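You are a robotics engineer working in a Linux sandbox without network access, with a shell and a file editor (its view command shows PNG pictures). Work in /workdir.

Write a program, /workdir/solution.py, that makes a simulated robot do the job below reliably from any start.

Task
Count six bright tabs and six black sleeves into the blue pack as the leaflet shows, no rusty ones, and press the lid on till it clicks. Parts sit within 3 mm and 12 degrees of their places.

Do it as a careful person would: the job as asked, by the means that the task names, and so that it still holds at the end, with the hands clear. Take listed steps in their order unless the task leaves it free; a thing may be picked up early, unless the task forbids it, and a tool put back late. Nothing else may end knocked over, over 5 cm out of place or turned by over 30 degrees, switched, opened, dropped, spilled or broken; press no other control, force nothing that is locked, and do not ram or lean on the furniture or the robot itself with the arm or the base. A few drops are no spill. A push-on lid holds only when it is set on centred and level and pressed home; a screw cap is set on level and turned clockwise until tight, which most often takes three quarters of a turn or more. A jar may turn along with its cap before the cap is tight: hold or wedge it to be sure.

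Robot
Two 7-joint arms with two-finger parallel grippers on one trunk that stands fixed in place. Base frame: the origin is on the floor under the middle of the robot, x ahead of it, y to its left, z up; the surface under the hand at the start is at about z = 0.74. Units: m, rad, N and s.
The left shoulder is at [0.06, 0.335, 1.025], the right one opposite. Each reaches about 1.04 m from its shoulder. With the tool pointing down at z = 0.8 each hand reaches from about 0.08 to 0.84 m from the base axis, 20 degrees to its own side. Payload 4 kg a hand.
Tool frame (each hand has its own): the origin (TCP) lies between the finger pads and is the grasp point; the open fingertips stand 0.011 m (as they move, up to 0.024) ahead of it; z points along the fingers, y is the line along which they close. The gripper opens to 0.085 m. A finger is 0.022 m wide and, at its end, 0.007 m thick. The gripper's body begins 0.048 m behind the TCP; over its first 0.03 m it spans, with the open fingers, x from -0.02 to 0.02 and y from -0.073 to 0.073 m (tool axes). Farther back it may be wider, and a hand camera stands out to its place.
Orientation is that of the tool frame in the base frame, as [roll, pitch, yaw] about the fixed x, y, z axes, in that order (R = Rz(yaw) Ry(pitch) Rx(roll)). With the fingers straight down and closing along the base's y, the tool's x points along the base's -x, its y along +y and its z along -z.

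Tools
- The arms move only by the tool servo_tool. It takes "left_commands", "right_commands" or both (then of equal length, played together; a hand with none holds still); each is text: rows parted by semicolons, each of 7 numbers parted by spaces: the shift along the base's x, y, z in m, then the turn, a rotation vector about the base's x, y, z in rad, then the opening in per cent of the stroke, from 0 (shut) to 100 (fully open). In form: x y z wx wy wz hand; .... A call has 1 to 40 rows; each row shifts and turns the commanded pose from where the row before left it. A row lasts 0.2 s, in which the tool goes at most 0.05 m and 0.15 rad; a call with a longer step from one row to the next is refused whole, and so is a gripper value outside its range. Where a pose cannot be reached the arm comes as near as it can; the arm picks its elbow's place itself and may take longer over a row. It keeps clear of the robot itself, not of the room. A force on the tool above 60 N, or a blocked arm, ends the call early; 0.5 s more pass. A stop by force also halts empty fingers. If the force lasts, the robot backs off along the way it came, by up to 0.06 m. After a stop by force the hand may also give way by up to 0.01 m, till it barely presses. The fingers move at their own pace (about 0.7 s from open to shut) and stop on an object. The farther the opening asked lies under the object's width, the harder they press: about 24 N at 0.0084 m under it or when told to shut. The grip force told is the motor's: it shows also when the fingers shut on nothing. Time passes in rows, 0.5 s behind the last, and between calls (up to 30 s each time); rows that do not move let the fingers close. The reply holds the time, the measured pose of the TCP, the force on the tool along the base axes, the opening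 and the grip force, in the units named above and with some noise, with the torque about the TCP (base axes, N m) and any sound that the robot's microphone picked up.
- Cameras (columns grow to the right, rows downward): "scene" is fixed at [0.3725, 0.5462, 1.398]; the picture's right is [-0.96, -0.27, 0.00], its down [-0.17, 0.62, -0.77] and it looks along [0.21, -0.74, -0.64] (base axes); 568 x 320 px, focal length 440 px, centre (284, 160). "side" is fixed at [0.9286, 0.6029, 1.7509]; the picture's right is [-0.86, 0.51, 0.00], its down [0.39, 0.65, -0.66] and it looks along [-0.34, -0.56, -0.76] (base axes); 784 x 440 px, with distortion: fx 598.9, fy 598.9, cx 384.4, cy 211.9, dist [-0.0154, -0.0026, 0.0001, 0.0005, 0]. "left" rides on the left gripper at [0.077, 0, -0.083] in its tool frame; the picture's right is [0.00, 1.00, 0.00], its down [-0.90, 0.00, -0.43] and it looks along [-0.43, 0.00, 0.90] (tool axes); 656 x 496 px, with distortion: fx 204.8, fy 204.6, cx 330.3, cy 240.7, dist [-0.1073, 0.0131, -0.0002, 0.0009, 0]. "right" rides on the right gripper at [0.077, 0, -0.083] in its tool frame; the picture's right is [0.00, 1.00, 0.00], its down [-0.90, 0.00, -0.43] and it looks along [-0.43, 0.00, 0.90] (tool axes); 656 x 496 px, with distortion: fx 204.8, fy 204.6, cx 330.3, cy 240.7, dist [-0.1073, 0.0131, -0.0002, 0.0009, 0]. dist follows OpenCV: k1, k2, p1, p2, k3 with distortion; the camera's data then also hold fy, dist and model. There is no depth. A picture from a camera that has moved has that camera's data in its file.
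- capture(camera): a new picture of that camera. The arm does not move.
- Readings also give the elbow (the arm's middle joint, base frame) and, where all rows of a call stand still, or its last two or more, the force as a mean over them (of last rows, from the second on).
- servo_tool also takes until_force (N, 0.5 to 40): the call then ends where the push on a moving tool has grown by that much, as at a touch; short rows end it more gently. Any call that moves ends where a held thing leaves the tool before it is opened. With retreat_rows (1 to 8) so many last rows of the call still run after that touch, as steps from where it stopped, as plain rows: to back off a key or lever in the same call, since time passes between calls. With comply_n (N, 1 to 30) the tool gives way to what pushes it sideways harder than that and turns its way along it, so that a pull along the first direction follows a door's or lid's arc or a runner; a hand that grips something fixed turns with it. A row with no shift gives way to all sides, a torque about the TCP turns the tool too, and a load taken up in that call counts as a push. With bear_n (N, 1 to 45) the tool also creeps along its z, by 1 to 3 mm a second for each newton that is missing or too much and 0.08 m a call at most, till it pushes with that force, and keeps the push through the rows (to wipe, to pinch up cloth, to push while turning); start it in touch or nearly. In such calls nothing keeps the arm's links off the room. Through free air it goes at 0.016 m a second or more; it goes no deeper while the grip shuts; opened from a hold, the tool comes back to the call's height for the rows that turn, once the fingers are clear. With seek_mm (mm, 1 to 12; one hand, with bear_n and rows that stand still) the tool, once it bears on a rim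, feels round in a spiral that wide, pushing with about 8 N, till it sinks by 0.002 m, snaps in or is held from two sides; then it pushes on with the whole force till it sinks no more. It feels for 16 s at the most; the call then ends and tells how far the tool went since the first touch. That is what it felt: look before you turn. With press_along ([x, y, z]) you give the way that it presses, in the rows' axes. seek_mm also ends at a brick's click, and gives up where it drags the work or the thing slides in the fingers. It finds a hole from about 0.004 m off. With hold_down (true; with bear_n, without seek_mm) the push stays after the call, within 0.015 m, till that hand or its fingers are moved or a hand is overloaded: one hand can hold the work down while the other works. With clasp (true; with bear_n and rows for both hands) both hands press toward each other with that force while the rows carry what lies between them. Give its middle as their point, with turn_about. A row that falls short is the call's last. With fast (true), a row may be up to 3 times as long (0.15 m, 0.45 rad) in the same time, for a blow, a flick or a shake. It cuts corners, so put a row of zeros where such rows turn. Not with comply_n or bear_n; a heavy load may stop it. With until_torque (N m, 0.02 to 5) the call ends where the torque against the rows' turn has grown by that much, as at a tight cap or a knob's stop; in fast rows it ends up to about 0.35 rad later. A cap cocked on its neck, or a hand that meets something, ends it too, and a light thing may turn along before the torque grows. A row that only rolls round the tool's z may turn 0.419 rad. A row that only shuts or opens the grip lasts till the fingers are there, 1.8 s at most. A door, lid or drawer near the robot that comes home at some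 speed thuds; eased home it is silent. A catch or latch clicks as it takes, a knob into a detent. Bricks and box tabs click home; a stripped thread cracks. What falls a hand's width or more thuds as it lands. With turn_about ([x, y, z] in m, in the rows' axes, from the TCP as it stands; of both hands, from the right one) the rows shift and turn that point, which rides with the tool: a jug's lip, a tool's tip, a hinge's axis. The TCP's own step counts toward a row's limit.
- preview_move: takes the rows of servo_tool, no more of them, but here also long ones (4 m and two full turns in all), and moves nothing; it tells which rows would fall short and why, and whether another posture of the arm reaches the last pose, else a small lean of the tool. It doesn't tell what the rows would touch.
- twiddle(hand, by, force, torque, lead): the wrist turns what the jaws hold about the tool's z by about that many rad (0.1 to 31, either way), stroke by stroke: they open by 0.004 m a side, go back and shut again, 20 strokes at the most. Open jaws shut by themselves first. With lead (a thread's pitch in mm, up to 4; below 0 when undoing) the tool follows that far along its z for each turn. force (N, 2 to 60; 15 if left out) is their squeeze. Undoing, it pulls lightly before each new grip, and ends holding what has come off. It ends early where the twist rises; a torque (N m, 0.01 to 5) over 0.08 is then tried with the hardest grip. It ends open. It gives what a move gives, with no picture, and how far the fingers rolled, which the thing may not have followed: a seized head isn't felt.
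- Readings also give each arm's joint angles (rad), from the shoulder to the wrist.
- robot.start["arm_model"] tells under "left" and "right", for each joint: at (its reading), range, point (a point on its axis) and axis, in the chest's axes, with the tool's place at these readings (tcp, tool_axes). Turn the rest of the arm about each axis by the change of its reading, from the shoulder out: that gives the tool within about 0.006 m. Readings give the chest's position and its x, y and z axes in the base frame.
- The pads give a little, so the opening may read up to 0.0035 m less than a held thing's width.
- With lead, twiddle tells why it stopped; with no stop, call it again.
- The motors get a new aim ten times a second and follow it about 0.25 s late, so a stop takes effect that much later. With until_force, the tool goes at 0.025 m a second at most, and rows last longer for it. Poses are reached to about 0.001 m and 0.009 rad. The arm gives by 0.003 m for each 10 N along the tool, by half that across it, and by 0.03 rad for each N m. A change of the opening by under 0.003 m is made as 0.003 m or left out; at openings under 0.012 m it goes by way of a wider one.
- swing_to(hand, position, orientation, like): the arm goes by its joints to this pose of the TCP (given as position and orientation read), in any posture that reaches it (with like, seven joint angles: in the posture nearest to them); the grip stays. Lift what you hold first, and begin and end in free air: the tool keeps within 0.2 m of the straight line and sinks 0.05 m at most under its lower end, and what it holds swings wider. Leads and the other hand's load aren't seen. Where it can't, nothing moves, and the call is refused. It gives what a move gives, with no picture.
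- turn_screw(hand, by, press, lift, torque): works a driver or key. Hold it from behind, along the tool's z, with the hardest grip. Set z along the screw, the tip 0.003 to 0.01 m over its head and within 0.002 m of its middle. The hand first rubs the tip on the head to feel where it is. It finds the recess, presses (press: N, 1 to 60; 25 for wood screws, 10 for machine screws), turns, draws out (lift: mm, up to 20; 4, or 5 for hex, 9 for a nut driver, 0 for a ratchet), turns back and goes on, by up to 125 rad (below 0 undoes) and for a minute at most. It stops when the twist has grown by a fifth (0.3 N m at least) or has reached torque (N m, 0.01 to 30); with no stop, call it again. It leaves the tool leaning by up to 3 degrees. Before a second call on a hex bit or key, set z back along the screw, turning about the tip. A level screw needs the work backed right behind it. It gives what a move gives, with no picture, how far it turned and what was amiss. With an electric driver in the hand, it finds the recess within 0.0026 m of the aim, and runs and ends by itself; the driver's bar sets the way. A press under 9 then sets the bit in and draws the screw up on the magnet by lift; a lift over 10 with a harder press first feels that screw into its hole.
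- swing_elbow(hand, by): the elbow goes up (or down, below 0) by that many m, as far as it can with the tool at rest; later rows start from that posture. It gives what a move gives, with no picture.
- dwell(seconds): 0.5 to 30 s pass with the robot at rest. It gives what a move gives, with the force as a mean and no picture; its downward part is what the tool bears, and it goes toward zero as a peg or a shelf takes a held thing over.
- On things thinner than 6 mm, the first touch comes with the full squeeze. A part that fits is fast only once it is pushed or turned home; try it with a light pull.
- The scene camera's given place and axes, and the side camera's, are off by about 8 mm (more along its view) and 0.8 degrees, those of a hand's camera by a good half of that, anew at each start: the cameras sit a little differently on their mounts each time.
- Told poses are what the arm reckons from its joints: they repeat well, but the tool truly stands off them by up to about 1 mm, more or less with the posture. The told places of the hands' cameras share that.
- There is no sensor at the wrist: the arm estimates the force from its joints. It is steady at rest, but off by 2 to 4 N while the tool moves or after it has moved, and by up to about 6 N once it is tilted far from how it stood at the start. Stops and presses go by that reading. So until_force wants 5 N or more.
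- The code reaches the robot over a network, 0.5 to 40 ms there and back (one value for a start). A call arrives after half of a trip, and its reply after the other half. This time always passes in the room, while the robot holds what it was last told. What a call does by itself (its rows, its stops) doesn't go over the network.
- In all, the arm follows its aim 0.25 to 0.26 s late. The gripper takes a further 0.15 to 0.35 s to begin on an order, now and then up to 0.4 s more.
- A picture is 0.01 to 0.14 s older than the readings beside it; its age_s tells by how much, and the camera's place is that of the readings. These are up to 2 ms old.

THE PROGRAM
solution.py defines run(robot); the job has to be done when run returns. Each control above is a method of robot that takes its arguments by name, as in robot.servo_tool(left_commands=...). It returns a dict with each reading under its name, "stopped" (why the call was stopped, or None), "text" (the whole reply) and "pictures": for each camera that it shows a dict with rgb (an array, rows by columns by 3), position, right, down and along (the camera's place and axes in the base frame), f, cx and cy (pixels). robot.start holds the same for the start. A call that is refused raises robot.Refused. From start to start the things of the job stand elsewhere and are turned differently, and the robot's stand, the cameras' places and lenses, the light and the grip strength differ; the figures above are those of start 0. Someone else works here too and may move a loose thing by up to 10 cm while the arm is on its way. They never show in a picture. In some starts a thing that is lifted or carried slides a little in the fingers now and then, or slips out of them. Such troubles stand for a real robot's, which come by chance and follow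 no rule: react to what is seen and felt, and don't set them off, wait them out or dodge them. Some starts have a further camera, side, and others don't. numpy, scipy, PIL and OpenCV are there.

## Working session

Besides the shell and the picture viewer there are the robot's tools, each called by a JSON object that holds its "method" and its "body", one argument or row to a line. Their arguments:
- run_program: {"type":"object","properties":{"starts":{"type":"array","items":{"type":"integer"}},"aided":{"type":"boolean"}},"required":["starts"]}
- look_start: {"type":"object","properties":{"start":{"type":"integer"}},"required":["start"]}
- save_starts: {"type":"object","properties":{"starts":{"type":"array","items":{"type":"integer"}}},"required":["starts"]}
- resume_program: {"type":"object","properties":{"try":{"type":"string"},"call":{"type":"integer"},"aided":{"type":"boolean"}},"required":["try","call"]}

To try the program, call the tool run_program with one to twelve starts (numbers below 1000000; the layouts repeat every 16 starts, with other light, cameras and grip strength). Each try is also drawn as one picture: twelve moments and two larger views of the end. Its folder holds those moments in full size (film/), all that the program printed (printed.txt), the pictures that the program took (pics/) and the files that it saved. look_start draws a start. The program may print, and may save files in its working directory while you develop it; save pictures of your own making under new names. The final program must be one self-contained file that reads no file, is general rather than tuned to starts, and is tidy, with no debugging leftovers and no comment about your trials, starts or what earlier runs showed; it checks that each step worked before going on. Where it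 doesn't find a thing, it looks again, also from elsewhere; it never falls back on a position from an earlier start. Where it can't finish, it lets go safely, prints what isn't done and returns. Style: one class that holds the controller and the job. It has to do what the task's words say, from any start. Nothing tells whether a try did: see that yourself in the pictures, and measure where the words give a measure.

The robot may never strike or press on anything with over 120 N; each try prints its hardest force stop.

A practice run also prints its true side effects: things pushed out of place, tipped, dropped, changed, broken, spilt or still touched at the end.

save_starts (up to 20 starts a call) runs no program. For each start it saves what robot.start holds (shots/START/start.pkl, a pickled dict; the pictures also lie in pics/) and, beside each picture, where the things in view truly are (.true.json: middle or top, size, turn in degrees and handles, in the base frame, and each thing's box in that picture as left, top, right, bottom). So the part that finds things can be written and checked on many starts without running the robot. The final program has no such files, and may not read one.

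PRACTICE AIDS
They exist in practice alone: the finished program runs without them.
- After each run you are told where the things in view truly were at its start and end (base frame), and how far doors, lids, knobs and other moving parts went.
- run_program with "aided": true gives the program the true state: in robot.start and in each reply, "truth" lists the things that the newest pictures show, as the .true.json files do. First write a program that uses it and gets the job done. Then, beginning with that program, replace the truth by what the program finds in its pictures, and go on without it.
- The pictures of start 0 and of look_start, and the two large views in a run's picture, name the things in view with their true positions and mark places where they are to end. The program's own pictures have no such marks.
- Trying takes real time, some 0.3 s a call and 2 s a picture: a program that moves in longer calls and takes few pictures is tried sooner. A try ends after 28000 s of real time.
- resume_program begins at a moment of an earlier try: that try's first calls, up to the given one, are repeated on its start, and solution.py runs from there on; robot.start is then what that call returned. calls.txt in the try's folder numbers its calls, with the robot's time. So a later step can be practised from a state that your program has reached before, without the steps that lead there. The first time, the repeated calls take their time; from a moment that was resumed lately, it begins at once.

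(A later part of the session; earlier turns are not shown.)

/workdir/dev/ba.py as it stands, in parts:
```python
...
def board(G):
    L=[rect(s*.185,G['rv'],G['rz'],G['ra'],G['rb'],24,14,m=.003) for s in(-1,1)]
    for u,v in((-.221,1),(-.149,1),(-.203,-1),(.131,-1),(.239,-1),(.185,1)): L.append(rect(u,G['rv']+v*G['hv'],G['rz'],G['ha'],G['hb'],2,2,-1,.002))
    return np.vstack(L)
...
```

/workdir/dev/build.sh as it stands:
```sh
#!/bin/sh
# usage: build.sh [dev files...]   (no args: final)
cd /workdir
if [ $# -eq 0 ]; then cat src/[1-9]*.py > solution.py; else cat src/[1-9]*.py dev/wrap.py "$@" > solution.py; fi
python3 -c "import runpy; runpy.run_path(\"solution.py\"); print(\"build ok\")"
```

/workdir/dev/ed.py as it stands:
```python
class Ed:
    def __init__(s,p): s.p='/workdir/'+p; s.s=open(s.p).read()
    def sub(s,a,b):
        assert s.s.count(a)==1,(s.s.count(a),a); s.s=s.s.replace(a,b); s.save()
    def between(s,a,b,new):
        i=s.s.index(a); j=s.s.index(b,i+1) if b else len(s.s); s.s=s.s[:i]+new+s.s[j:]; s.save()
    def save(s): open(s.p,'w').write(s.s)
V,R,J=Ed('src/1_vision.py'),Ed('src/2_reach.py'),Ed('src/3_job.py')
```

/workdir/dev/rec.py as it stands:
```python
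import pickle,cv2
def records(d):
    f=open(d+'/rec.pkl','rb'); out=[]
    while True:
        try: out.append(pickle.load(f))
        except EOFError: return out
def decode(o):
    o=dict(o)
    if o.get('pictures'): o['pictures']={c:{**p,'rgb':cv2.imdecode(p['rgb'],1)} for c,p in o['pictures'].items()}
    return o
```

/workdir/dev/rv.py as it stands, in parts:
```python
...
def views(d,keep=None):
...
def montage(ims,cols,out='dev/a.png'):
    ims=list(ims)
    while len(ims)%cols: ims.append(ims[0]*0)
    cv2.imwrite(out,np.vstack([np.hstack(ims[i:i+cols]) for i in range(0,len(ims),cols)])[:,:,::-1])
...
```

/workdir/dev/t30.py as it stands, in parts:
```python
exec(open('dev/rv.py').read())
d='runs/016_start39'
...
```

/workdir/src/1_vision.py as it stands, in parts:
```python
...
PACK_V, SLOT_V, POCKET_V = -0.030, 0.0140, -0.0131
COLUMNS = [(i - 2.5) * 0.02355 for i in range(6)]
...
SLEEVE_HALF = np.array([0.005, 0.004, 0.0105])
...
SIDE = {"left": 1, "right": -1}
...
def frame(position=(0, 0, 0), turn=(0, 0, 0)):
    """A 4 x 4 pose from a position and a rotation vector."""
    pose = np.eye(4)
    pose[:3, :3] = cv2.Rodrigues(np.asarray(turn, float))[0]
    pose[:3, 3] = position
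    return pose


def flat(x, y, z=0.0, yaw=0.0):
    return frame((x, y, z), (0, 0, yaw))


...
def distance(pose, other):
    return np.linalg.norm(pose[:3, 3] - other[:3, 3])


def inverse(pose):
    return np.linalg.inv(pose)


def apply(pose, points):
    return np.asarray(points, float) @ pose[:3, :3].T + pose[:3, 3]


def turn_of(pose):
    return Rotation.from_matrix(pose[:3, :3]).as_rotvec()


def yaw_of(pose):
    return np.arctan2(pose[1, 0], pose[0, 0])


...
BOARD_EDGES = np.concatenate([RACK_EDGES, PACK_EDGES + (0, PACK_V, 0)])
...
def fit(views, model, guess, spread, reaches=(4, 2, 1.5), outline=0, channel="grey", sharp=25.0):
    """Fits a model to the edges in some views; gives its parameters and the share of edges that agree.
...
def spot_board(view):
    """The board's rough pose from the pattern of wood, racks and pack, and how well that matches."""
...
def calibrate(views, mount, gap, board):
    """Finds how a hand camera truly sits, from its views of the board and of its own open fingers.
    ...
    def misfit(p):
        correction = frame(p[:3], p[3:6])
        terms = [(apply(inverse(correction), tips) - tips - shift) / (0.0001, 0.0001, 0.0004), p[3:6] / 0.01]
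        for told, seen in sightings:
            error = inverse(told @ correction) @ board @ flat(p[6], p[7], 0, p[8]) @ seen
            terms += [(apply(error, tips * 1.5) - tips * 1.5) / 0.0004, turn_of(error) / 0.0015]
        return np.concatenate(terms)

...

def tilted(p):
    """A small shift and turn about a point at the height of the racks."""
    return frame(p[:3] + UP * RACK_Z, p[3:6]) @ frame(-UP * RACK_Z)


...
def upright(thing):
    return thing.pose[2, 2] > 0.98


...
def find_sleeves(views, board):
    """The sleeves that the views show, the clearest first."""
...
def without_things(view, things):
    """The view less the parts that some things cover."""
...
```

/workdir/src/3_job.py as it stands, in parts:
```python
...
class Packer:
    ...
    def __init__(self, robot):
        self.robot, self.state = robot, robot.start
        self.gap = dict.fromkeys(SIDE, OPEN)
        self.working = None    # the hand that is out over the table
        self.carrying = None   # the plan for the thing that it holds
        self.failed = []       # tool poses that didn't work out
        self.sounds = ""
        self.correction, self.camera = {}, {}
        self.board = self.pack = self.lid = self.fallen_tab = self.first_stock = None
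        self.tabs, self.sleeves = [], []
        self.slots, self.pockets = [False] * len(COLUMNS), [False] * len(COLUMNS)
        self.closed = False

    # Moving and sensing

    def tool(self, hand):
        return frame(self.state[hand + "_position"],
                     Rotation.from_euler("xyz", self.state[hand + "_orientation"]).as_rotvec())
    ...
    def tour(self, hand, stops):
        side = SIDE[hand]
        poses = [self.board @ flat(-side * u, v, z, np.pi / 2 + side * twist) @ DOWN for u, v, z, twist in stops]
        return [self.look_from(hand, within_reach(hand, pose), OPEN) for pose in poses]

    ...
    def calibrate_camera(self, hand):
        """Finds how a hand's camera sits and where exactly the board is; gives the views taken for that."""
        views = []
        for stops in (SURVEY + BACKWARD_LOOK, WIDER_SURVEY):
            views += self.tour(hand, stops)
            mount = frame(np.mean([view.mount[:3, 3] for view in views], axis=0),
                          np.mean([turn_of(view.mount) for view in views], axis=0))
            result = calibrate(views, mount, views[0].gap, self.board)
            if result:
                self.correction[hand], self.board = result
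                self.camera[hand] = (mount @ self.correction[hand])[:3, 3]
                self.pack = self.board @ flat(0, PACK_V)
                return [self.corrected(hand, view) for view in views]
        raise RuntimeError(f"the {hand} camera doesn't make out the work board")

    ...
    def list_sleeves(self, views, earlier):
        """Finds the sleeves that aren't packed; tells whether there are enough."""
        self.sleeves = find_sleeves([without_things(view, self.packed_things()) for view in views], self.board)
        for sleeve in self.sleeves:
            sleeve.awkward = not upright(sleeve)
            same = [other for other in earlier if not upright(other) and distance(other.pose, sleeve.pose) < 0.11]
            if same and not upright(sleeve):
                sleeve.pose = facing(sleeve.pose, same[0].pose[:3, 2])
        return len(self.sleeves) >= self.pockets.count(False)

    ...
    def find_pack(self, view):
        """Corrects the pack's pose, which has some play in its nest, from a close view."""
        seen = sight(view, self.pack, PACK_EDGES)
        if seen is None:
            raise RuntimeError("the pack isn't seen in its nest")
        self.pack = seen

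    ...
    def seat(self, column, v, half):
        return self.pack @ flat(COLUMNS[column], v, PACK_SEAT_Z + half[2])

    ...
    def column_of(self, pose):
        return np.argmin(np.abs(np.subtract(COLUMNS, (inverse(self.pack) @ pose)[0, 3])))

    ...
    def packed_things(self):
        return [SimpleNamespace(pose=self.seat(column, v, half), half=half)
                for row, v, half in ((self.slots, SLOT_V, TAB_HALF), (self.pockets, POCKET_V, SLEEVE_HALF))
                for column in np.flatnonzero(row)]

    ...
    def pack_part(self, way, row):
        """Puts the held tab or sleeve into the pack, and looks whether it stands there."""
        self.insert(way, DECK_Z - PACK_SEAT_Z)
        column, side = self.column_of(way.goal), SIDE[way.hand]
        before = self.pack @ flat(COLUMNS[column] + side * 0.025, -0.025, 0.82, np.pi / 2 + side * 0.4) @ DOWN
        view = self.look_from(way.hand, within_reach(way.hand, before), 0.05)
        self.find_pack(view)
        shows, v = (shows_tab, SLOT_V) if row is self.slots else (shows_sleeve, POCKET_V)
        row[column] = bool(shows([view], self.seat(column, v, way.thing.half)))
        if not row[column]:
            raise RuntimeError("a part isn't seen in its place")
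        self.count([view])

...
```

View /workdir/dev/a.png

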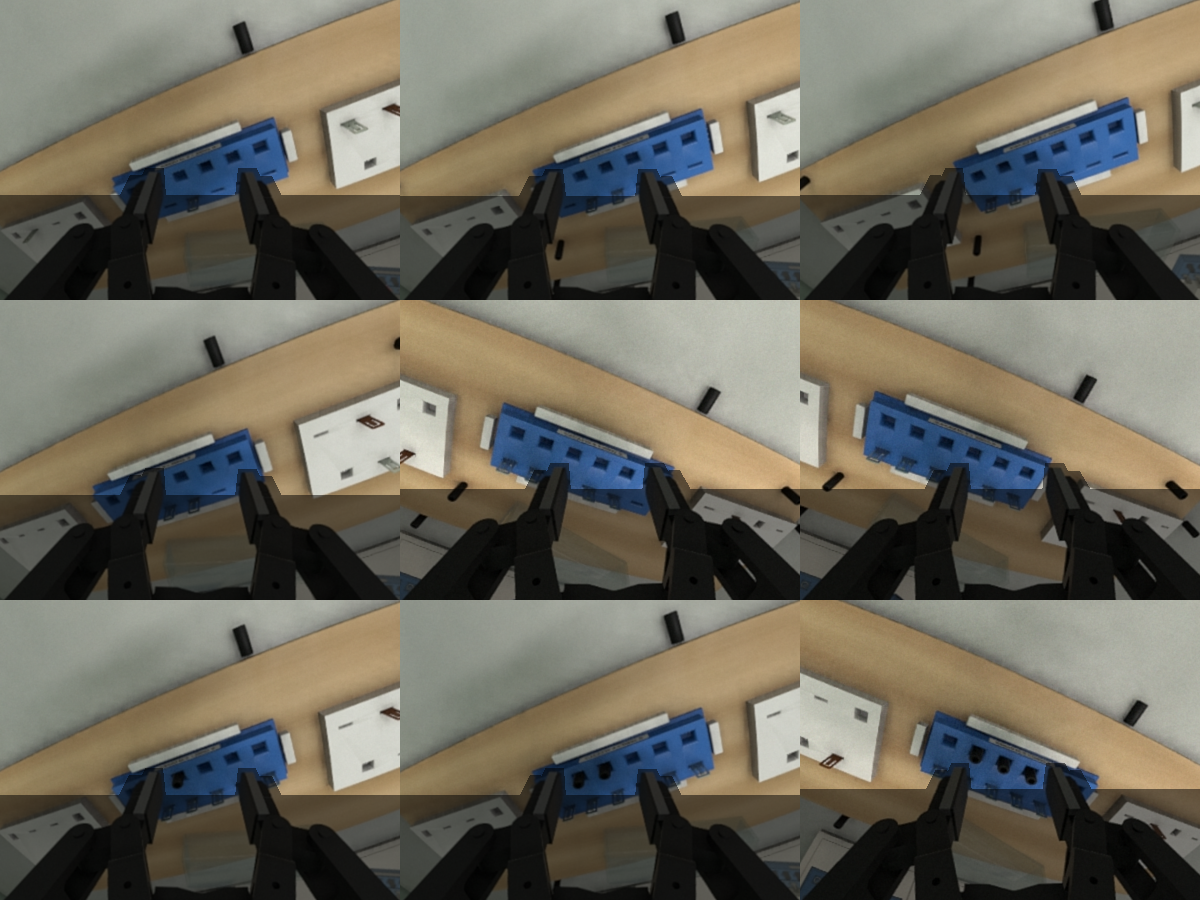

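```bash
cd /workdir && for s in 36 39 43 44 46 40; do echo "=== $s"; grep -n -B7 '^!!' runs/016_start$s/log.txt | awk 'BEGIN{RS="--\n"} !/isn.t seen in its place/' | cut -c1-200 | head -60; done
```

```text
=== 36
31-  #24 capture left 
32-  #25 servo l t=58.8 [0.5102, 0.148, 0.9199] F [0.2, 1.9, 0.8] gap 0.0852 0.1   
33-  #26 capture left 
34-  #27 servo l t=61.0 [0.5387, -0.056, 0.9198] F [-1.0, 1.4, -0.3] gap 0.0852 0.0   
35-  #28 capture left 
36-  #29 servo l t=64.2 [0.7706, -0.0501, 0.8801] F [-0.8, 0.1, 1.3] gap 0.0852 0.0   
37-  #30 capture left 
38:!! take_stock the left camera doesn't make out the work board

=== 39
796-> refit (11.6,-44.1,761.5,y25 s0.61)
797-= refit (10.8,-44.2,761.5,y174 s0.72) (10.7,-44.1,762,y179,t0)
798-> step
799-> look_down_on (34.4,-44.0,761.5,y30 s0.63) right
800-  #583 servo r t=827.9 [0.5354, -0.1441, 0.8077] F [-0.5, -0.4, -0.5] gap 0.0852 0.0   
801-  #584 capture right 
802-> refit (34.4,-44.0,761.5,y30 s0.63)
803:!! step a sleeve isn't where it was

1010-> refit (-35.9,-43.8,761.5,y145 s0.64)
1011-= refit (-36.6,-41.9,761.5,y13 s0.86) (-37.3,-42.8,762,y179,t0)
1012-> pick left cost1.8 lean0/0 (-36.6,-41.9,761.5,y145 s0.64)
1013-  #734 servo l t=1072.1 [0.621, -0.0459, 0.8304] F [-1.44, 2.68, -1.78] gap 0.018 0.1   
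1014-  #735 servo l t=1073.5 [0.6226, -0.0445, 0.8093] F [0.4, 2.0, 0.5] gap 0.018 0.1   
1015-  #736 servo l t=1075.7 [0.6238, -0.0444, 0.7962] F [-0.8, 1.6, 0.7] gap 0.018 0.1 {'until_force': 6} stopped in row 8 (left hand): FORCE 
1016-= left 5.9
1017:!! step the fingers met something on their way down

1098-> refit (-13.1,-43.8,761.5,y169 s0.70)
1099-= refit (-14.5,-44.1,761.5,y29 s0.93) (-14.3,-42.9,762,y0,t0)
1100-> pick right cost2.1 lean0/0 (-14.5,-44.1,761.5,y169 s0.70)
1101-  #797 servo r t=1175.6 [0.6213, -0.0686, 0.8304] F [0.7, -1.63, -1.94] gap 0.0184 0.1   
1102-  #798 servo r t=1177.0 [0.6211, -0.0668, 0.8099] F [1.6, -1.6, -1.3] gap 0.0184 0.1   
1103-  #799 servo r t=1179.2 [0.6219, -0.0665, 0.7965] F [-0.5, -2.1, -0.4] gap 0.0184 0.0 {'until_force': 6} stopped in row 8 (right hand): FORCE 
1104-= left 6.2
1105:!! step the fingers met something on their way down

1354-> insert right cost1.8 lean0/0 (-1.3,-151.8,750.5,y170 s0.70)
1355-  #971 servo r t=1461.3 [0.5188, -0.0889, 0.7989] F [-0.3, 0.0, -3.1] gap 0.008 40.7   
1356-  #972 servo r t=1463.0 [0.622, -0.0958, 0.8185] F [0.9, -1.2, -1.6] gap 0.008 41.2   
1357-  #973 capture right 
1358-  #974 servo r t=1464.2 [0.6271, -0.0951, 0.8105] F [-0.5, -0.6, 3.5] gap 0.008 40.9   
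1359-  #975 servo r t=1465.1 [0.6276, -0.0953, 0.8106] F [-1.9, -0.8, 8.2] gap 0.008 41.1   
1360-  #976 servo r t=1466.1 [0.6275, -0.0955, 0.8104] F [-1.2, -0.3, 11.6] gap 0.008 40.6   
1361:!! step the right arm fell short

1551-  #1125 servo l t=1670.5 [0.6268, -0.1025, 0.8175] F [-3.4, 1.2, -0.8] gap 0.008 41.2   
1552-  #1126 servo l t=1671.7 [0.628, -0.0911, 0.8102] F [-1.3, 0.6, 2.1] gap 0.008 40.7   
1553-  #1127 servo l t=1672.6 [0.6274, -0.0906, 0.8102] F [-1.9, -0.4, 4.3] gap 0.008 40.4   
1554-  #1128 servo l t=1673.6 [0.6274, -0.0904, 0.8102] F [-2.0, -0.7, 4.5] gap 0.008 40.8   
1555-  #1129 servo l t=1675.1 [0.6272, -0.0897, 0.8104] F [-1.5, 1.0, -0.4] gap 0.008 40.7 {'until_force': 6} stopped in row 5 (left hand): FORCE 
1556-= left 20.8
1557-  #1130 servo l t=1676.2 [0.6267, -0.0881, 0.8172] F [-3.1, 1.8, -1.4] gap 0.008 41.0   
1558:!! step a part doesn't go into its place

=== 43
693-  #518 capture right 
694-= stock RR 111111000000 (-313.7,-71.9,750.5,y141 s0.99) (181.9,125.7,750.5,y12 s0.93) (-149.5,-120.4,744.0,y-106 L1.00 s0.87) (-11.8,-43.7,761.5,y20 s0.76) (35.4,-44.0,761.5,y-3 s0.74) (11.7,-43.7
695-> step
696-> look_down_on (35.4,-44.0,761.5,y-3 s0.74) right
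697-  #519 servo r t=712.0 [0.5829, -0.0472, 0.807] F [1.1, -1.5, 0.7] gap 0.085 0.0   
698-  #520 capture right 
699-> refit (35.4,-44.0,761.5,y-3 s0.74)
700:!! step a sleeve isn't where it was

=== 44
814-> refit (-11.6,-43.0,761.5,y162 s0.66)
815-= refit (-11.6,-43.1,761.5,y142 s0.61) (-12.0,-42.0,762,y1,t0)
816-> step
817-> look_down_on (11.4,-42.7,761.5,y34 s0.76) left
818-  #590 servo l t=864.4 [0.599, 0.0428, 0.8074] F [-1.6, 2.3, -1.5] gap 0.0848 0.1   
819-  #591 capture left 
820-> refit (11.4,-42.7,761.5,y34 s0.76)
821:!! step a sleeve isn't where it was

866-  #627 capture left 
867-= stock RR 111111000000 (35.0,-43.0,761.5,y20 s0.76) (-35.6,-43.0,761.5,y30 s0.73) (11.5,-42.7,761.5,y34 s0.72) (-70.4,121.0,744.0,y88 L1.00 s0.72) (281.2,46.6,744.0,y8 L1.00 s0.72) (-11.7,-43.0,7
868-> step
869-> look_down_on (-35.6,-43.0,761.5,y30 s0.73) left
870-  #628 servo l t=920.2 [0.5888, 0.0696, 0.8073] F [-1.0, 2.4, -2.9] gap 0.0848 0.1   
871-  #629 capture left 
872-> refit (-35.6,-43.0,761.5,y30 s0.73)
873:!! step a sleeve isn't where it was

917-  #664 capture left 
918-= stock RR 111111000000 (-70.8,120.7,744.0,y88 L1.00 s0.78) (35.0,-43.1,761.5,y20 s0.76) (-35.5,-43.0,761.5,y24 s0.75) (11.5,-42.8,761.5,y32 s0.74) (281.3,46.6,744.0,y9 L1.00 s0.71) (-11.6,-43.0,7
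919-> step
920-> look_down_on (-35.5,-43.0,761.5,y24 s0.75) left
921-  #665 servo l t=971.1 [0.6107, 0.1079, 0.8076] F [-0.8, 2.7, -1.7] gap 0.0848 0.0   
922-  #666 capture left 
923-> refit (-35.5,-43.0,761.5,y24 s0.75)
924:!! step a sleeve isn't where it was

974-> refit (-35.6,-42.9,761.5,y24 s0.74)
975-= refit (-34.6,-43.5,761.5,y166 s0.58) (-35.0,-41.5,762,y-1,t0)
976-> step
977-> look_down_on (-11.8,-43.0,761.5,y155 s0.61) left
978-  #704 servo l t=1024.3 [0.5855, 0.0234, 0.8078] F [-2.2, 2.6, -1.2] gap 0.0848 0.2   
979-  #705 capture left 
980-> refit (-11.8,-43.0,761.5,y155 s0.61)
981:!! step a sleeve isn't where it was

1025-  #740 capture left 
1026-= stock RR 111111000000 (-70.5,120.9,744.0,y88 L1.00 s0.78) (35.1,-42.9,761.5,y20 s0.77) (281.3,46.6,744.0,y9 L1.00 s0.72) (-35.7,-43.0,761.5,y23 s0.72) (11.4,-42.8,761.5,y33 s0.70) (-11.6,-42.9,
1027-> step
1028-> look_down_on (-35.7,-43.0,761.5,y23 s0.72) left
1029-  #741 servo l t=1075.0 [0.629, 0.1208, 0.8079] F [-0.7, 1.7, -2.9] gap 0.0848 0.1   
1030-  #742 capture left 
1031-> refit (-35.7,-43.0,761.5,y23 s0.72)
1032:!! step a sleeve isn't where it was

1088-> refit (-11.3,-43.0,761.5,y162 s0.65)
1089-= refit (-11.1,-43.1,761.5,y142 s0.53) (-12.0,-42.0,762,y1,t0)
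1090-> step
1091-> look_down_on (11.4,-42.7,761.5,y31 s0.71) left
1092-  #782 servo l t=1128.4 [0.5888, -0.0227, 0.8072] F [-0.9, 2.7, -2.4] gap 0.0848 0.0   
1093-  #783 capture left 
1094-> refit (11.4,-42.7,761.5,y31 s0.71)
1095:!! step a sleeve isn't where it was

1139-  #818 capture left 
1140-= stock RR 111111000000 (-70.6,120.8,744.0,y88 L1.00 s0.79) (35.2,-42.9,761.5,y19 s0.76) (-35.6,-43.0,761.5,y30 s0.74) (281.3,46.6,744.0,y9 L1.00 s0.72) (11.5,-42.8,761.5,y32 s0.71) (-11.6,-43.0,
1141-> step
1142-> look_down_on (-35.6,-43.0,761.5,y30 s0.74) left
1143-  #819 servo l t=1179.5 [0.6508, 0.1305, 0.8079] F [0.0, 2.2, -1.4] gap 0.0853 0.0   
1144-  #820 capture left 
=== 46
938-  #687 capture left 
939-= stock RR 111111000000 (12.4,-44.1,761.5,y16 s0.78) (-57.0,-43.6,761.5,y146 s0.75) (35.8,-44.0,761.5,y14 s0.74) (59.1,-44.1,761.5,y19 s0.74) (-35.0,-43.6,761.5,y23 s0.71) (-11.6,-43.7,761.5,y18 s
940-> step
941-> look_down_on (-11.6,-43.7,761.5,y18 s0.68) left
942-  #688 servo l t=954.1 [0.4905, -0.0033, 0.808] F [-1.6, -0.6, -1.4] gap 0.0851 0.1   
943-  #689 capture left 
944-> refit (-11.6,-43.7,761.5,y18 s0.68)
945:!! step a sleeve isn't where it was

1004-> refit (12.2,-44.1,761.5,y18 s0.67)
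1005-= refit (12.9,-44.1,761.5,y180 s0.52) (13.3,-44.7,762,y180,t0)
1006-> step
1007-> look_down_on (59.0,-44.1,761.5,y21 s0.62) right
1008-  #731 servo r t=1010.9 [0.4875, -0.1604, 0.8076] F [-0.4, 0.0, 1.9] gap 0.0851 0.1   
1009-  #732 capture right 
1010-> refit (59.0,-44.1,761.5,y21 s0.62)
1011:!! step a sleeve isn't where it was

1336-> refit (-57.3,-44.0,761.5,y161 s0.76)
1337-= refit (-56.9,-45.3,761.5,y145 s0.66) (-56.8,-44.1,762,y180,t0)
1338-> step
1339-> look_down_on (-11.8,-43.7,761.5,y26 s0.79) left
1340-  #947 servo l t=1318.4 [0.505, 0.0155, 0.8066] F [-0.9, -0.2, -0.1] gap 0.0851 0.0   
1341-  #948 capture left 
1342-> refit (-11.8,-43.7,761.5,y26 s0.79)
1343:!! step a sleeve isn't where it was

=== 40
```

```bash
cd /workdir && sed -n 296,332p src/1_vision.py; head -70 runs/016_start36/log.txt | cut -c1-160
```

```text
def calibrate(views, mount, gap, board):
    """Finds how a hand camera truly sits, from its views of the board and of its own open fingers.

    Gives the correction of the told camera pose and the board's pose, or None if the views don't agree.
    """
    fingers = apply(inverse(mount), finger_edges(gap))
    own = [SimpleNamespace(**{**vars(view), "pose": np.eye(4)}) for view in views]
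    shifts = np.array(list(product(np.arange(-0.018, 0.0181, 0.0015), repeat=3)))
    point, _, normal = edge_pixels(own[0], fingers + shifts[:, None, None])
    steady = cv2.GaussianBlur(np.mean([view.grey for view in views], axis=0), (0, 0), 1.5)
    shift = shifts[np.argmax(np.sum(sample(steady, point - 2 * normal) - sample(steady, point + 2 * normal), axis=1))]
    shift, agreement = fit(own, lambda p: fingers + p, shift, [0.005] * 3)
    tips = fingers[:, 0].mean(axis=0)

    sightings = []
    for view in views:
        view.pose = view.told @ frame(-shift)
        values, share = fit([view], lambda p: apply(board @ tilted(p), BOARD_EDGES), np.zeros(6),
                            [0.01, 0.01, 0.002, 0.01, 0.01, 0.03], (14, 10, 6, 3, 2, 1.5))
        if share > 0.4:
            sightings.append((view.told, inverse(board @ tilted(values)) @ view.pose))
    if agreement < 0.5 or len(sightings) < 3:
        return None

    def misfit(p):
        correction = frame(p[:3], p[3:6])
        terms = [(apply(inverse(correction), tips) - tips - shift) / (0.0001, 0.0001, 0.0004), p[3:6] / 0.01]
        for told, seen in sightings:
            error = inverse(told @ correction) @ board @ flat(p[6], p[7], 0, p[8]) @ seen
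            terms += [(apply(error, tips * 1.5) - tips * 1.5) / 0.0004, turn_of(error) / 0.0015]
        return np.concatenate(terms)

    p = least_squares(misfit, np.r_[-shift, np.zeros(6)], x_scale=0.001, loss="soft_l1", f_scale=1.5).x
    if np.median(np.abs(misfit(p))) > 1.5:
        return None
    return frame(p[:3], p[3:6]), board @ flat(p[6], p[7], 0, p[8])

> let_go
> take_stock
> park right
  #1 swing r t=15.6 [0.4001, -0.2705, 1.0005] F [0.4, -0.3, 1.7] gap 0.0852 0.1   
> park left
  #2 swing l t=19.7 [0.4005, 0.2704, 1.0003] F [0.5, 1.0, -0.2] gap 0.0852 0.0   
> tour left
  #3 servo l t=23.3 [0.6671, -0.1198, 0.8988] F [-1.5, 2.2, 0.2] gap 0.0852 0.0   
  #4 capture left 
> tour left
  #5 servo l t=25.1 [0.6528, -0.1177, 0.9004] F [-0.5, 1.8, 0.3] gap 0.0852 0.1   
  #6 capture left 
  #7 servo l t=26.7 [0.7823, -0.1316, 0.9007] F [-2.2, 1.4, 1.3] gap 0.0852 0.0   
  #8 capture left 
  #9 servo l t=28.8 [0.8036, 0.0681, 0.8995] F [-0.4, 2.7, 0.7] gap 0.0852 0.1   
  #10 capture left 
  #11 servo l t=30.4 [0.6727, 0.0796, 0.8999] F [-0.1, 1.3, 1.0] gap 0.0852 0.0   
  #12 capture left 
  #13 servo l t=32.1 [0.6603, 0.0924, 0.8199] F [-0.7, 1.2, 0.3] gap 0.0852 0.1   
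  #14 capture left 
  #15 servo l t=34.0 [0.6521, 0.0176, 0.8199] F [-1.2, 0.4, -0.1] gap 0.0852 0.0   
  #16 capture left 
  #17 servo l t=35.8 [0.6412, -0.0817, 0.8199] F [0.8, 0.9, 0.4] gap 0.0852 0.0   
  #18 capture left 
  #19 servo l t=42.2 [0.6622, -0.03, 0.8209] F [-0.8, 1.8, -0.1] gap 0.0852 0.1   
  #20 capture left 
> tour left
  #21 servo l t=48.2 [0.8136, 0.1676, 0.8794] F [0.1, 0.6, 0.6] gap 0.0852 0.0   
  #22 capture left 
  #23 servo l t=54.7 [0.6648, 0.1822, 0.8989] F [0.4, 0.4, -0.1] gap 0.0852 0.2   
  #24 capture left 
  #25 servo l t=58.8 [0.5102, 0.148, 0.9199] F [0.2, 1.9, 0.8] gap 0.0852 0.1   
  #26 capture left 
  #27 servo l t=61.0 [0.5387, -0.056, 0.9198] F [-1.0, 1.4, -0.3] gap 0.0852 0.0   
  #28 capture left 
  #29 servo l t=64.2 [0.7706, -0.0501, 0.8801] F [-0.8, 0.1, 1.3] gap 0.0852 0.0   
  #30 capture left 
!! take_stock the left camera doesn't make out the work board
> let_go
> park left
  #31 servo l t=68.9 [0.3993, 0.2707, 1.0005] F [-0.6, 0.2, 0.1] gap 0.0852 0.0   
> take_stock
> park right
> park left
> tour left
  #32 servo l t=74.7 [0.6684, -0.1198, 0.8993] F [-2.0, 1.5, 1.0] gap 0.0852 0.0   
  #33 capture left 
> tour left
  #34 servo l t=76.3 [0.6562, -0.1178, 0.9005] F [-0.2, 0.6, -0.3] gap 0.0852 0.0   
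  #35 capture left 
  #36 servo l t=78.1 [0.7849, -0.1317, 0.8996] F [-1.9, 1.2, 1.4] gap 0.0852 0.0   
  #37 capture left 
  #38 servo l t=80.3 [0.8053, 0.0669, 0.9008] F [-1.3, 1.5, 0.8] gap 0.0852 0.0   
  #39 capture left 
  #40 servo l t=82.0 [0.6771, 0.0805, 0.899] F [0.9, 2.1, 0.4] gap 0.0852 0.1   
  #41 capture left 
  #42 servo l t=83.6 [0.6627, 0.0916, 0.8204] F [-1.2, 1.7, 0.2] gap 0.0852 0.1   
  #43 capture left 
  #44 servo l t=85.5 [0.6553, 0.0169, 0.8204] F [-0.3, 1.1, -0.2] gap 0.0852 0.1   
  #45 capture left 
  #46 servo l t=87.3 [0.6445, -0.0815, 0.8196] F [-0.8, 0.7, 0.5] gap 0.0852 0.0   
  #47 capture left 
  #48 servo l t=93.6 [0.6649, -0.0291, 0.8206] F [0.7, 0.5, 1.0] gap 0.0852 0.0   
  #49 capture left 
> tour right
> park left
  #50 servo l t=98.3 [0.3999, 0.2712, 1.0006] F [-0.8, 0.5, -0.2] gap 0.0852 0.1   
  #51 swing l t=100.7 [0.3998, 0.2699, 1.0004] F [-0.7, 0.9, -1.4] gap 0.0852 0.1   
  #52 servo r t=103.5 [0.6619, -0.1176, 0.8999] F [0.1, 0.8, 0.0] gap 0.0852 0.1   
  #53 capture right 
```

```bash
cd /workdir && cat > dev/t31.py <<'E'
exec(open('dev/rv.py').read())
d='runs/016_start36'
st=state(d,True)
_state=state
state=lambda d,last=False: None
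src=open('src/1_vision.py').read()
c=src[src.index('def calibrate'):src.index('def tilted')]
c=c.replace("    tips = fingers","    print('shift',shift*1000,agreement)\n    tips = fingers").replace("        if share > 0.4","        print(values*1000,share)\n        if share > 0.4").replace("    if np.median","    print('p',p*1000,np.median(np.abs(misfit(p))))\n    if np.median")
exec(c)
print(st.board[:3,3],yaw_of(st.board), st.correction['left'][:3,3]*1000, turn_of(st.correction['left'])*1000)
for first,ns in ((4,range(6,21,2)),(33,range(35,50,2))):
    V=views(d,[first,*ns])
    sc,b=spot_board(V[first]); print(sc,b[:3,3],yaw_of(b),(inverse(st.board)@b)[:3,3]*1000)
    vs=[V[n] for n in ns]
    mount = frame(np.mean([view.mount[:3, 3] for view in vs], axis=0),np.mean([turn_of(view.mount) for view in vs], axis=0))
    print(calibrate(vs,mount,vs[0].gap,b) is not None)
montage([V[33].rgb,V[43].rgb],2)
E
python3 dev/t31.py
```

```text
[ 0.69 -0.12  0.  ] -1.6860621656825623 [0.25 4.46 8.65] [ 1.52 -3.18  2.95]
0.8886765241622925 [ 0.68 -0.12  0.  ] -1.6755160819145565 [ 1.18 -9.92  0.  ]
shift [ 0.25 -4.09 -8.79] 0.9229807758145034
[ 0.02  9.19 -0.49 -0.46  1.6  -7.48] 0.8834876580599774
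[ 0.91  0.65  0.11  4.18  0.03 34.25] 0.4503723678823847
[ 0.59 -9.67  0.24 -1.98  0.98 -8.04] 0.5043417701704634
[  0.3   -2.19   0.15  -8.35   8.96 -55.36] 0.266546178730742
[ -0.13  -3.6    0.5   -2.71   1.39 -63.33] 0.23800809563866604
[  0.49  -2.73  -0.08  17.61  -0.68 -63.41] 0.21372191730537085
[-0.56  9.37 -0.17 -0.81  1.09 -7.88] 0.72696882472968
[-1.29  1.85  0.1  15.14 -1.66 32.85] 0.2374658934286538
p [ -2.14   3.85   8.92  -2.45  12.43 -21.33  -0.79   7.01  19.29] 2.329876710934088
False
0.8910467624664307 [ 0.69 -0.12  0.  ] -1.6755160819145565 [ 1.15 -6.92  0.  ]
shift [ 0.21 -4.28 -8.72] 0.927872339100577
[-0.08  6.12 -0.33  1.57  0.97 -8.05] 0.8864767197915848
[ 0.35  6.36  0.42  4.95  1.23 -7.71] 0.9723503007445224
[ 0.6   7.67 -0.45 -4.    3.33 -6.63] 0.9991825870105199
[-0.26  7.08 -0.41  3.64  1.63 -7.51] 0.8836557303623456
[  0.08  -6.49   0.68   0.32   1.52 -62.71] 0.23590353852894186
[-0.34  7.01 -0.32  0.29  2.02 -7.02] 0.7511738526689655
[-0.66  6.54 -0.21 -1.35  1.21 -7.35] 0.7163326027334056
[-0.51  6.59  0.13 -1.46 -1.42 -7.99] 0.7729390715529084
p [  0.25   4.46   8.65   1.52  -3.18   2.95  -0.05   6.21 -12.21] 0.48745905347993396
True
```

```bash
cd /workdir && cat > /tmp/e.py <<'E'
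exec(open('/workdir/dev/ed.py').read())
V.between('''    sightings = []
    for view in views:
        view.pose = view.told @ frame(-shift)''','''    if agreement < 0.5 or''','''    for view in views:
        view.pose = view.told @ frame(-shift)
    _, board = spot_board(views[0])
    for _ in range(2):
        fits = [fit([view], lambda p: apply(board @ tilted(p), BOARD_EDGES), np.zeros(6),
                    [0.01, 0.01, 0.002, 0.01, 0.01, 0.03], (10, 6, 3, 2, 1.5)) for view in views]
        sightings = [(view.told, inverse(board @ tilted(p)) @ view.pose)
                     for view, (p, share) in zip(views, fits) if share > 0.5]
        clearest, _ = max(fits, key=lambda found: found[1])
        board = board @ flat(*clearest[:2], 0, clearest[5])
''')
V.sub("def calibrate(views, mount, gap, board):","def calibrate(views, mount, gap):")
J.sub("calibrate(views, mount, views[0].gap, self.board)","calibrate(views, mount, views[0].gap)")
J.between('''        column, side = self.column_of(way.goal), SIDE[way.hand]''','''        if not row[column]:''','''        column = self.column_of(way.goal)
        shows, v = (shows_tab, SLOT_V) if row is self.slots else (shows_sleeve, POCKET_V)
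        view, = self.tour(way.hand, [(-SIDE[way.hand] * COLUMNS[column], PACK_V + v - 0.018, 0.82, 0.15)])
        self.find_pack(view)
        row[column] = bool(shows([view], self.seat(column, v, way.thing.half)))
''')
J.sub('''        self.sleeves = find_sleeves([without_things(view, self.packed_things()) for view in views], self.board)
        for sleeve in self.sleeves:
''','''        self.sleeves = []
        for sleeve in find_sleeves([without_things(view, self.packed_things()) for view in views], self.board):
            column = self.column_of(sleeve.pose)
            if upright(sleeve) and distance(sleeve.pose, self.seat(column, POCKET_V, SLEEVE_HALF)) < 0.003:
                self.pockets[column] = True
                continue
            self.sleeves.append(sleeve)
''')
E
python3 /tmp/e.py; cat > dev/t31.py <<'E'
exec(open('dev/rv.py').read())
_state=state
state=lambda d,last=False: None
src=open('src/1_vision.py').read()
c=src[src.index('def calibrate'):src.index('def tilted')]
c=c.replace("    if np.median","    print('  agree %.2f'%agreement,np.array([f[1] for f in fits]),'misfit %.2f'%np.median(np.abs(misfit(p))),end=' ')\n    if np.median")
exec(c)
for d in sorted(glob.glob(sys.argv[1])):
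    st=_state(d,True)
    if not st: continue
    caps=[(n,kw['camera']) for n,(name,kw,o) in enumerate(records(d)) if name=='capture']
    for h in SIDE:
        ns=[n for n,c in caps if c==h]; ns=ns[1:9] if h=='left' else ns[:8]
        V=views(d,ns); vs=[V[n] for n in ns]
        mount = frame(np.mean([view.mount[:3, 3] for view in vs], axis=0),np.mean([turn_of(view.mount) for view in vs], axis=0))
        print(d[5:],h,end=' '); t=time.time()
        r=calibrate(vs,mount,vs[0].gap)
        print(r and (r[0][:3,3]*1000, (r[0]-st.correction[h])[:3,3]*1000), '%.1fs'%(time.time()-t))
E
python3 dev/t31.py 'runs/016*'
```

```text
016_start36 left   agree 0.92 [0.88 0.93 1.   0.89 0.78 0.73 0.73 0.77] misfit 0.39 (array([0.3, 4.2, 8.6]), array([ 0.05, -0.27, -0.05])) 1.4s
016_start36 right   agree 0.92 [0.93 0.88 0.97 0.92 0.79 0.81 0.78 0.78] misfit 0.29 (array([  1.52,   4.49, -10.86]), array([ 0., -0., -0.])) 1.3s
016_start39 left   agree 0.94 [0.91 0.91 0.97 0.88 0.79 0.78 0.75 0.78] misfit 0.35 (array([-4.65,  1.84, -1.31]), array([ 0., -0., -0.])) 1.2s
016_start39 right   agree 0.92 [0.9  0.9  0.99 0.91 0.78 0.8  0.78 0.8 ] misfit 0.39 (array([ 0.1 , -3.65, -5.65]), array([0., 0., 0.])) 1.2s
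016_start40 left   agree 0.96 [0.92 0.92 1.   0.88 0.8  0.79 0.75 0.77] misfit 0.27 (array([-1.01, -0.62,  2.89]), array([ 0.,  0., -0.])) 1.5s
016_start40 right   agree 0.92 [0.89 0.9  0.97 0.9  0.76 0.79 0.75 0.8 ] misfit 0.44 (array([ 1.21, -5.12, -8.12]), array([ 0.  , -0.01, -0.  ])) 1.4s
016_start43 left   agree 0.95 [0.92 0.9  0.96 0.89 0.8  0.81 0.78 0.83] misfit 0.41 (array([ 0.82,  0.83, -7.95]), array([-0.,  0.,  0.])) 1.4s
016_start43 right   agree 0.94 [0.87 0.91 1.   0.9  0.76 0.77 0.73 0.8 ] misfit 0.52 (array([-4.03, -1.22,  2.9 ]), array([ 0.,  0., -0.])) 1.2s
016_start44 left   agree 0.93 [0.9  0.89 0.97 0.88 0.79 0.75 0.75 0.8 ] misfit 0.27 (array([0.29, 0.91, 7.18]), array([-0.,  0., -0.])) 1.6s
016_start44 right   agree 0.94 [0.93 0.9  0.99 0.92 0.8  0.8  0.8  0.85] misfit 0.35 (array([ 0.94, -2.86, -1.32]), array([-0.,  0.,  0.])) 1.4s
016_start46 left   agree 0.86 [0.93 0.93 0.98 0.89 0.81 0.77 0.74 0.79] misfit 0.33 (array([ 0.83, -2.3 , 10.98]), array([ 0.05, -0.  , -0.03])) 1.4s
016_start46 right   agree 0.88 [0.91 0.95 0.98 0.92 0.81 0.8  0.77 0.76] misfit 0.48 (array([1.31, 4.9 , 1.74]), array([-0., -0., -0.])) 1.4s
```

```bash
cd /workdir && df -h . | tail -1; du -sh runs; sh dev/build.sh dev/main.py
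```

```text
/dev/vda        252G  5.6G   76G   7% /
3.9G	runs
build ok
```

{"method": "run_program", "body": {
  "starts": [36,39,43,44],
  "aided": true
}}

```text
start 36: the program ran to its end; ended at 542 s after 317 calls; force stops 0; side effects: none; picture: runs/017_start36/film.png
truly, at the start (base frame, m): black plastic sleeve middle [0.781, 0.182, 0.75], turned -172.0 degrees; black plastic sleeve middle [0.835, 0.039, 0.744], turned 83.0 degrees; black plastic sleeve middle [0.606, -0.131, 0.759], turned -149.0 degrees; black plastic sleeve middle [0.617, -0.217, 0.759], turned -86.0 degrees; black plastic sleeve middle [0.623, -0.06, 0.759], turned -27.0 degrees; black plastic sleeve middle [0.708, -0.021, 0.759], turned -9.0 degrees; clear pack lid middle [0.767, -0.228, 0.765], turned -108.0 degrees; blue pack middle [0.663, -0.117, 0.755], turned -97.0 degrees; counting work board middle [0.693, -0.121, 0.75], turned -97.0 degrees
truly, at the end (base frame, m): bright steel tab middle [0.682, -0.083, 0.765], turned -96.0 degrees; black plastic sleeve middle [0.657, -0.056, 0.762], turned 82.0 degrees; bright steel tab middle [0.681, -0.106, 0.765], turned -96.0 degrees; black plastic sleeve middle [0.644, -0.174, 0.762], turned 84.0 degrees; bright steel tab middle [0.684, -0.059, 0.765], turned -96.0 degrees; black plastic sleeve middle [0.647, -0.15, 0.762], turned -98.0 degrees; black plastic sleeve middle [0.649, -0.127, 0.762], turned -96.0 degrees; bright steel tab middle [0.675, -0.13, 0.765], turned -96.0 degrees; bright steel tab middle [0.674, -0.152, 0.765], turned -96.0 degrees; black plastic sleeve middle [0.652, -0.103, 0.762], turned 83.0 degrees; black plastic sleeve middle [0.655, -0.08, 0.762], turned 82.0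 degrees; bright steel tab middle [0.671, -0.177, 0.765], turned -96.0 degrees; clear pack lid middle [0.663, -0.116, 0.768], turned -96.0 degrees; rusty reject tab middle [0.691, -0.271, 0.764], turned -97.0 degrees; blue pack middle [0.663, -0.116, 0.755], turned -96.0 degrees; counting work board middle [0.693, -0.121, 0.75], turned -97.0 degrees
Done: six tabs and six sleeves are packed, and the lid clicked.
cpu 19

start 39: the program ran to its end; ended at 520 s after 305 calls; force stops 0; side effects: none; picture: runs/017_start39/film.png
truly, at the start (base frame, m): bright steel tab middle [0.625, 0.154, 0.764], turned -87.0 degrees; black plastic sleeve middle [0.716, -0.181, 0.759], turned 138.0 degrees; bright steel tab middle [0.63, 0.046, 0.764], turned -87.0 degrees; black plastic sleeve middle [0.581, 0.122, 0.759], turned -34.0 degrees; black plastic sleeve middle [0.619, 0.21, 0.75], turned 179.0 degrees; black plastic sleeve middle [0.796, -0.226, 0.75], turned -82.0 degrees; bright steel tab middle [0.644, -0.251, 0.764], turned -87.0 degrees; bright steel tab middle [0.646, -0.287, 0.764], turned -87.0 degrees; black plastic sleeve middle [0.545, -0.014, 0.744], turned 93.0 degrees; black plastic sleeve middle [0.583, -0.322, 0.759], turned 17.0 degrees; bright steel tab middle [0.696, -0.303, 0.764], turned -87.0 degrees; clear pack lid middle [0.756, -0.059, 0.765], turned -106.0 degrees; rusty reject tab middle [0.628, 0.082, 0.764], turned -87.0 degrees; blue pack middle [0.641, -0.084, 0.755], turned -87.0 degrees; rusty reject tab middle [0.693, -0.231, 0.764], turned -87.0 degrees; counting work board middle [0.671, -0.083, 0.75], turned -87.0 degrees
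truly, at the end (base frame, m): bright steel tab middle [0.652, -0.05, 0.765], turned -86.0 degrees; black plastic sleeve middle [0.63, -0.122, 0.762], turned -86.0 degrees; bright steel tab middle [0.654, -0.072, 0.765], turned -87.0 degrees; black plastic sleeve middle [0.627, -0.075, 0.762], turned -85.0 degrees; bright steel tab middle [0.652, -0.025, 0.765], turned -87.0 degrees; black plastic sleeve middle [0.626, -0.05, 0.762], turned 94.0 degrees; black plastic sleeve middle [0.625, -0.027, 0.762], turned -86.0 degrees; bright steel tab middle [0.655, -0.097, 0.765], turned -87.0 degrees; bright steel tab middle [0.656, -0.119, 0.765], turned -87.0 degrees; black plastic sleeve middle [0.631, -0.145, 0.762], turned 92.0 degrees; black plastic sleeve middle [0.628, -0.098, 0.762], turned 93.0 degrees; bright steel tab middle [0.658, -0.143, 0.765], turned -87.0 degrees; clear pack lid middle [0.641, -0.085, 0.768], turned -87.0 degrees; rusty reject tab middle [0.693, -0.231, 0.764], turned -87.0 degrees; rusty reject tab middle [0.628, 0.082, 0.764], turned -87.0 degrees; blue pack middle [0.641, -0.085, 0.755], turned -87.0 degrees
Done: six tabs and six sleeves are packed, and the lid clicked.
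cpu 19

start 43: the program ran to its end; ended at 1645 s after 1125 calls; force stops 0; side effects: none; picture: runs/017_start43/film.png
truly, at the start (base frame, m): bright steel tab middle [0.654, 0.254, 0.764], turned -85.0 degrees; black plastic sleeve middle [0.593, 0.233, 0.759], turned 65.0 degrees; bright steel tab middle [0.663, 0.146, 0.764], turned -85.0 degrees; black plastic sleeve middle [0.576, 0.156, 0.745], turned 98.0 degrees; bright steel tab middle [0.709, 0.205, 0.764], turned -85.0 degrees; black plastic sleeve middle [0.611, 0.326, 0.75], turned -107.0 degrees; black plastic sleeve middle [0.595, -0.111, 0.75], turned 66.0 degrees; black plastic sleeve middle [0.658, -0.094, 0.759], turned 73.0 degrees; black plastic sleeve middle [0.851, -0.152, 0.75], turned 115.0 degrees; clear pack lid middle [0.701, -0.316, 0.756], turned -153.0 degrees; rusty reject tab middle [0.737, -0.128, 0.764], turned -85.0 degrees; blue pack middle [0.68, 0.016, 0.755], turned -85.0 degrees; counting work board middle [0.71, 0.019, 0.75], turned -85.0 degrees; rusty reject tab middle [0.66, 0.182, 0.764], turned -85.0 degrees
truly, at the end (base frame, m): bright steel tab middle [0.693, 0.03, 0.765], turned -85.0 degrees; black plastic sleeve middle [0.666, 0.028, 0.762], turned 94.0 degrees; bright steel tab middle [0.691, 0.054, 0.765], turned -85.0 degrees; black plastic sleeve middle [0.661, 0.074, 0.762], turned -84.0 degrees; bright steel tab middle [0.689, 0.077, 0.765], turned -85.0 degrees; black plastic sleeve middle [0.664, 0.051, 0.762], turned -85.0 degrees; black plastic sleeve middle [0.668, 0.004, 0.762], turned 93.0 degrees; bright steel tab middle [0.697, -0.017, 0.765], turned -85.0 degrees; bright steel tab middle [0.695, 0.006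, 0.765], turned -85.0 degrees; black plastic sleeve middle [0.669, -0.019, 0.762], turned 94.0 degrees; black plastic sleeve middle [0.672, -0.043, 0.762], turned 95.0 degrees; bright steel tab middle [0.699, -0.04, 0.765], turned -85.0 degrees; clear pack lid middle [0.699, -0.312, 0.756], turned -154.0 degrees; rusty reject tab middle [0.66, 0.182, 0.764], turned -85.0 degrees; rusty reject tab middle [0.737, -0.128, 0.764], turned -85.0 degrees
Setback: the pack isn't seen in its nest.
Setback: the pack isn't seen in its nest.
Setback: the pack isn't seen in its nest.
Setback: the pack isn't seen in its nest.
Setback: the pack isn't seen in its nest.
Setback: the pack isn't seen in its nest.
Setback: the pack isn't seen in its nest.
Setback: the pack isn't seen in its nest.
Setback: the pack isn't seen in its nest.
Setback: the pack isn't seen in its nest.
Setback: the pack isn't seen in its nest.
Setback: the pack isn't seen in its nest.
Setback: the pack isn't seen in its nest.
Setback: the pack isn't seen in its nest.
Setback: the pack isn't seen in its nest.
Setback: the pack isn't seen in its nest.
Setback: the pack isn't seen in its nest.
Not done: 0 tabs and 0 sleeves are missing from the pack, and the lid isn't pressed on.
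cpu 99

start 44: the program ran to its end; ended at 636 s after 375 calls; force stops 0; side effects: none; picture: runs/017_start44/film.png
truly, at the start (base frame, m): bright steel tab middle [0.676, 0.25, 0.764], turned -89.0 degrees; black plastic sleeve middle [0.627, 0.21, 0.759], turned 17.0 degrees; bright steel tab middle [0.678, 0.142, 0.764], turned -89.0 degrees; black plastic sleeve middle [0.625, 0.185, 0.759], turned -101.0 degrees; bright steel tab middle [0.727, 0.197, 0.764], turned -89.0 degrees; black plastic sleeve middle [0.836, 0.085, 0.744], turned 90.0 degrees; black plastic sleeve middle [0.769, -0.269, 0.744], turned 10.0 degrees; bright steel tab middle [0.685, -0.156, 0.764], turned -89.0 degrees; black plastic sleeve middle [0.596, -0.178, 0.75], turned -2.0 degrees; black plastic sleeve middle [0.692, -0.286, 0.75], turned -116.0 degrees; bright steel tab middle [0.736, -0.209, 0.764], turned -89.0 degrees; clear pack lid middle [0.781, 0.208, 0.765], turned 88.0 degrees; rusty reject tab middle [0.677, 0.178, 0.764], turned -89.0 degrees; rusty reject tab middle [0.735, -0.137, 0.764], turned -89.0 degrees; blue pack middle [0.686, 0.011, 0.755], turned -89.0 degrees; counting work board middle [0.716, 0.012, 0.75], turned -89.0 degrees
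truly, at the end (base frame, m): bright steel tab middle [0.699, 0.021, 0.765], turned -89.0 degrees; black plastic sleeve middle [0.673, 0.045, 0.762], turned -90.0 degrees; bright steel tab middle [0.7, 0.045, 0.765], turned -89.0 degrees; black plastic sleeve middle [0.673, 0.021, 0.762], turned -89.0 degrees; bright steel tab middle [0.7, 0.068, 0.765], turned -89.0 degrees; black plastic sleeve middle [0.672, 0.068, 0.762], turned -89.0 degrees; black plastic sleeve middle [0.675, -0.049, 0.762], turned 90.0 degrees; bright steel tab middle [0.701, -0.025, 0.765], turned -88.0 degrees; bright steel tab middle [0.7, -0.002, 0.765], turned -89.0 degrees; black plastic sleeve middle [0.674, -0.002, 0.762], turned 92.0 degrees; black plastic sleeve middle [0.675, -0.026, 0.762], turned -90.0 degrees; bright steel tab middle [0.702, -0.049, 0.765], turned -89.0 degrees; clear pack lid middle [0.687, 0.01, 0.768], turned 91.0 degrees; rusty reject tab middle [0.677, 0.178, 0.764], turned -89.0 degrees; rusty reject tab middle [0.735, -0.137, 0.764], turned -89.0 degrees
Done: six tabs and six sleeves are packed, and the lid clicked.
cpu 21
```

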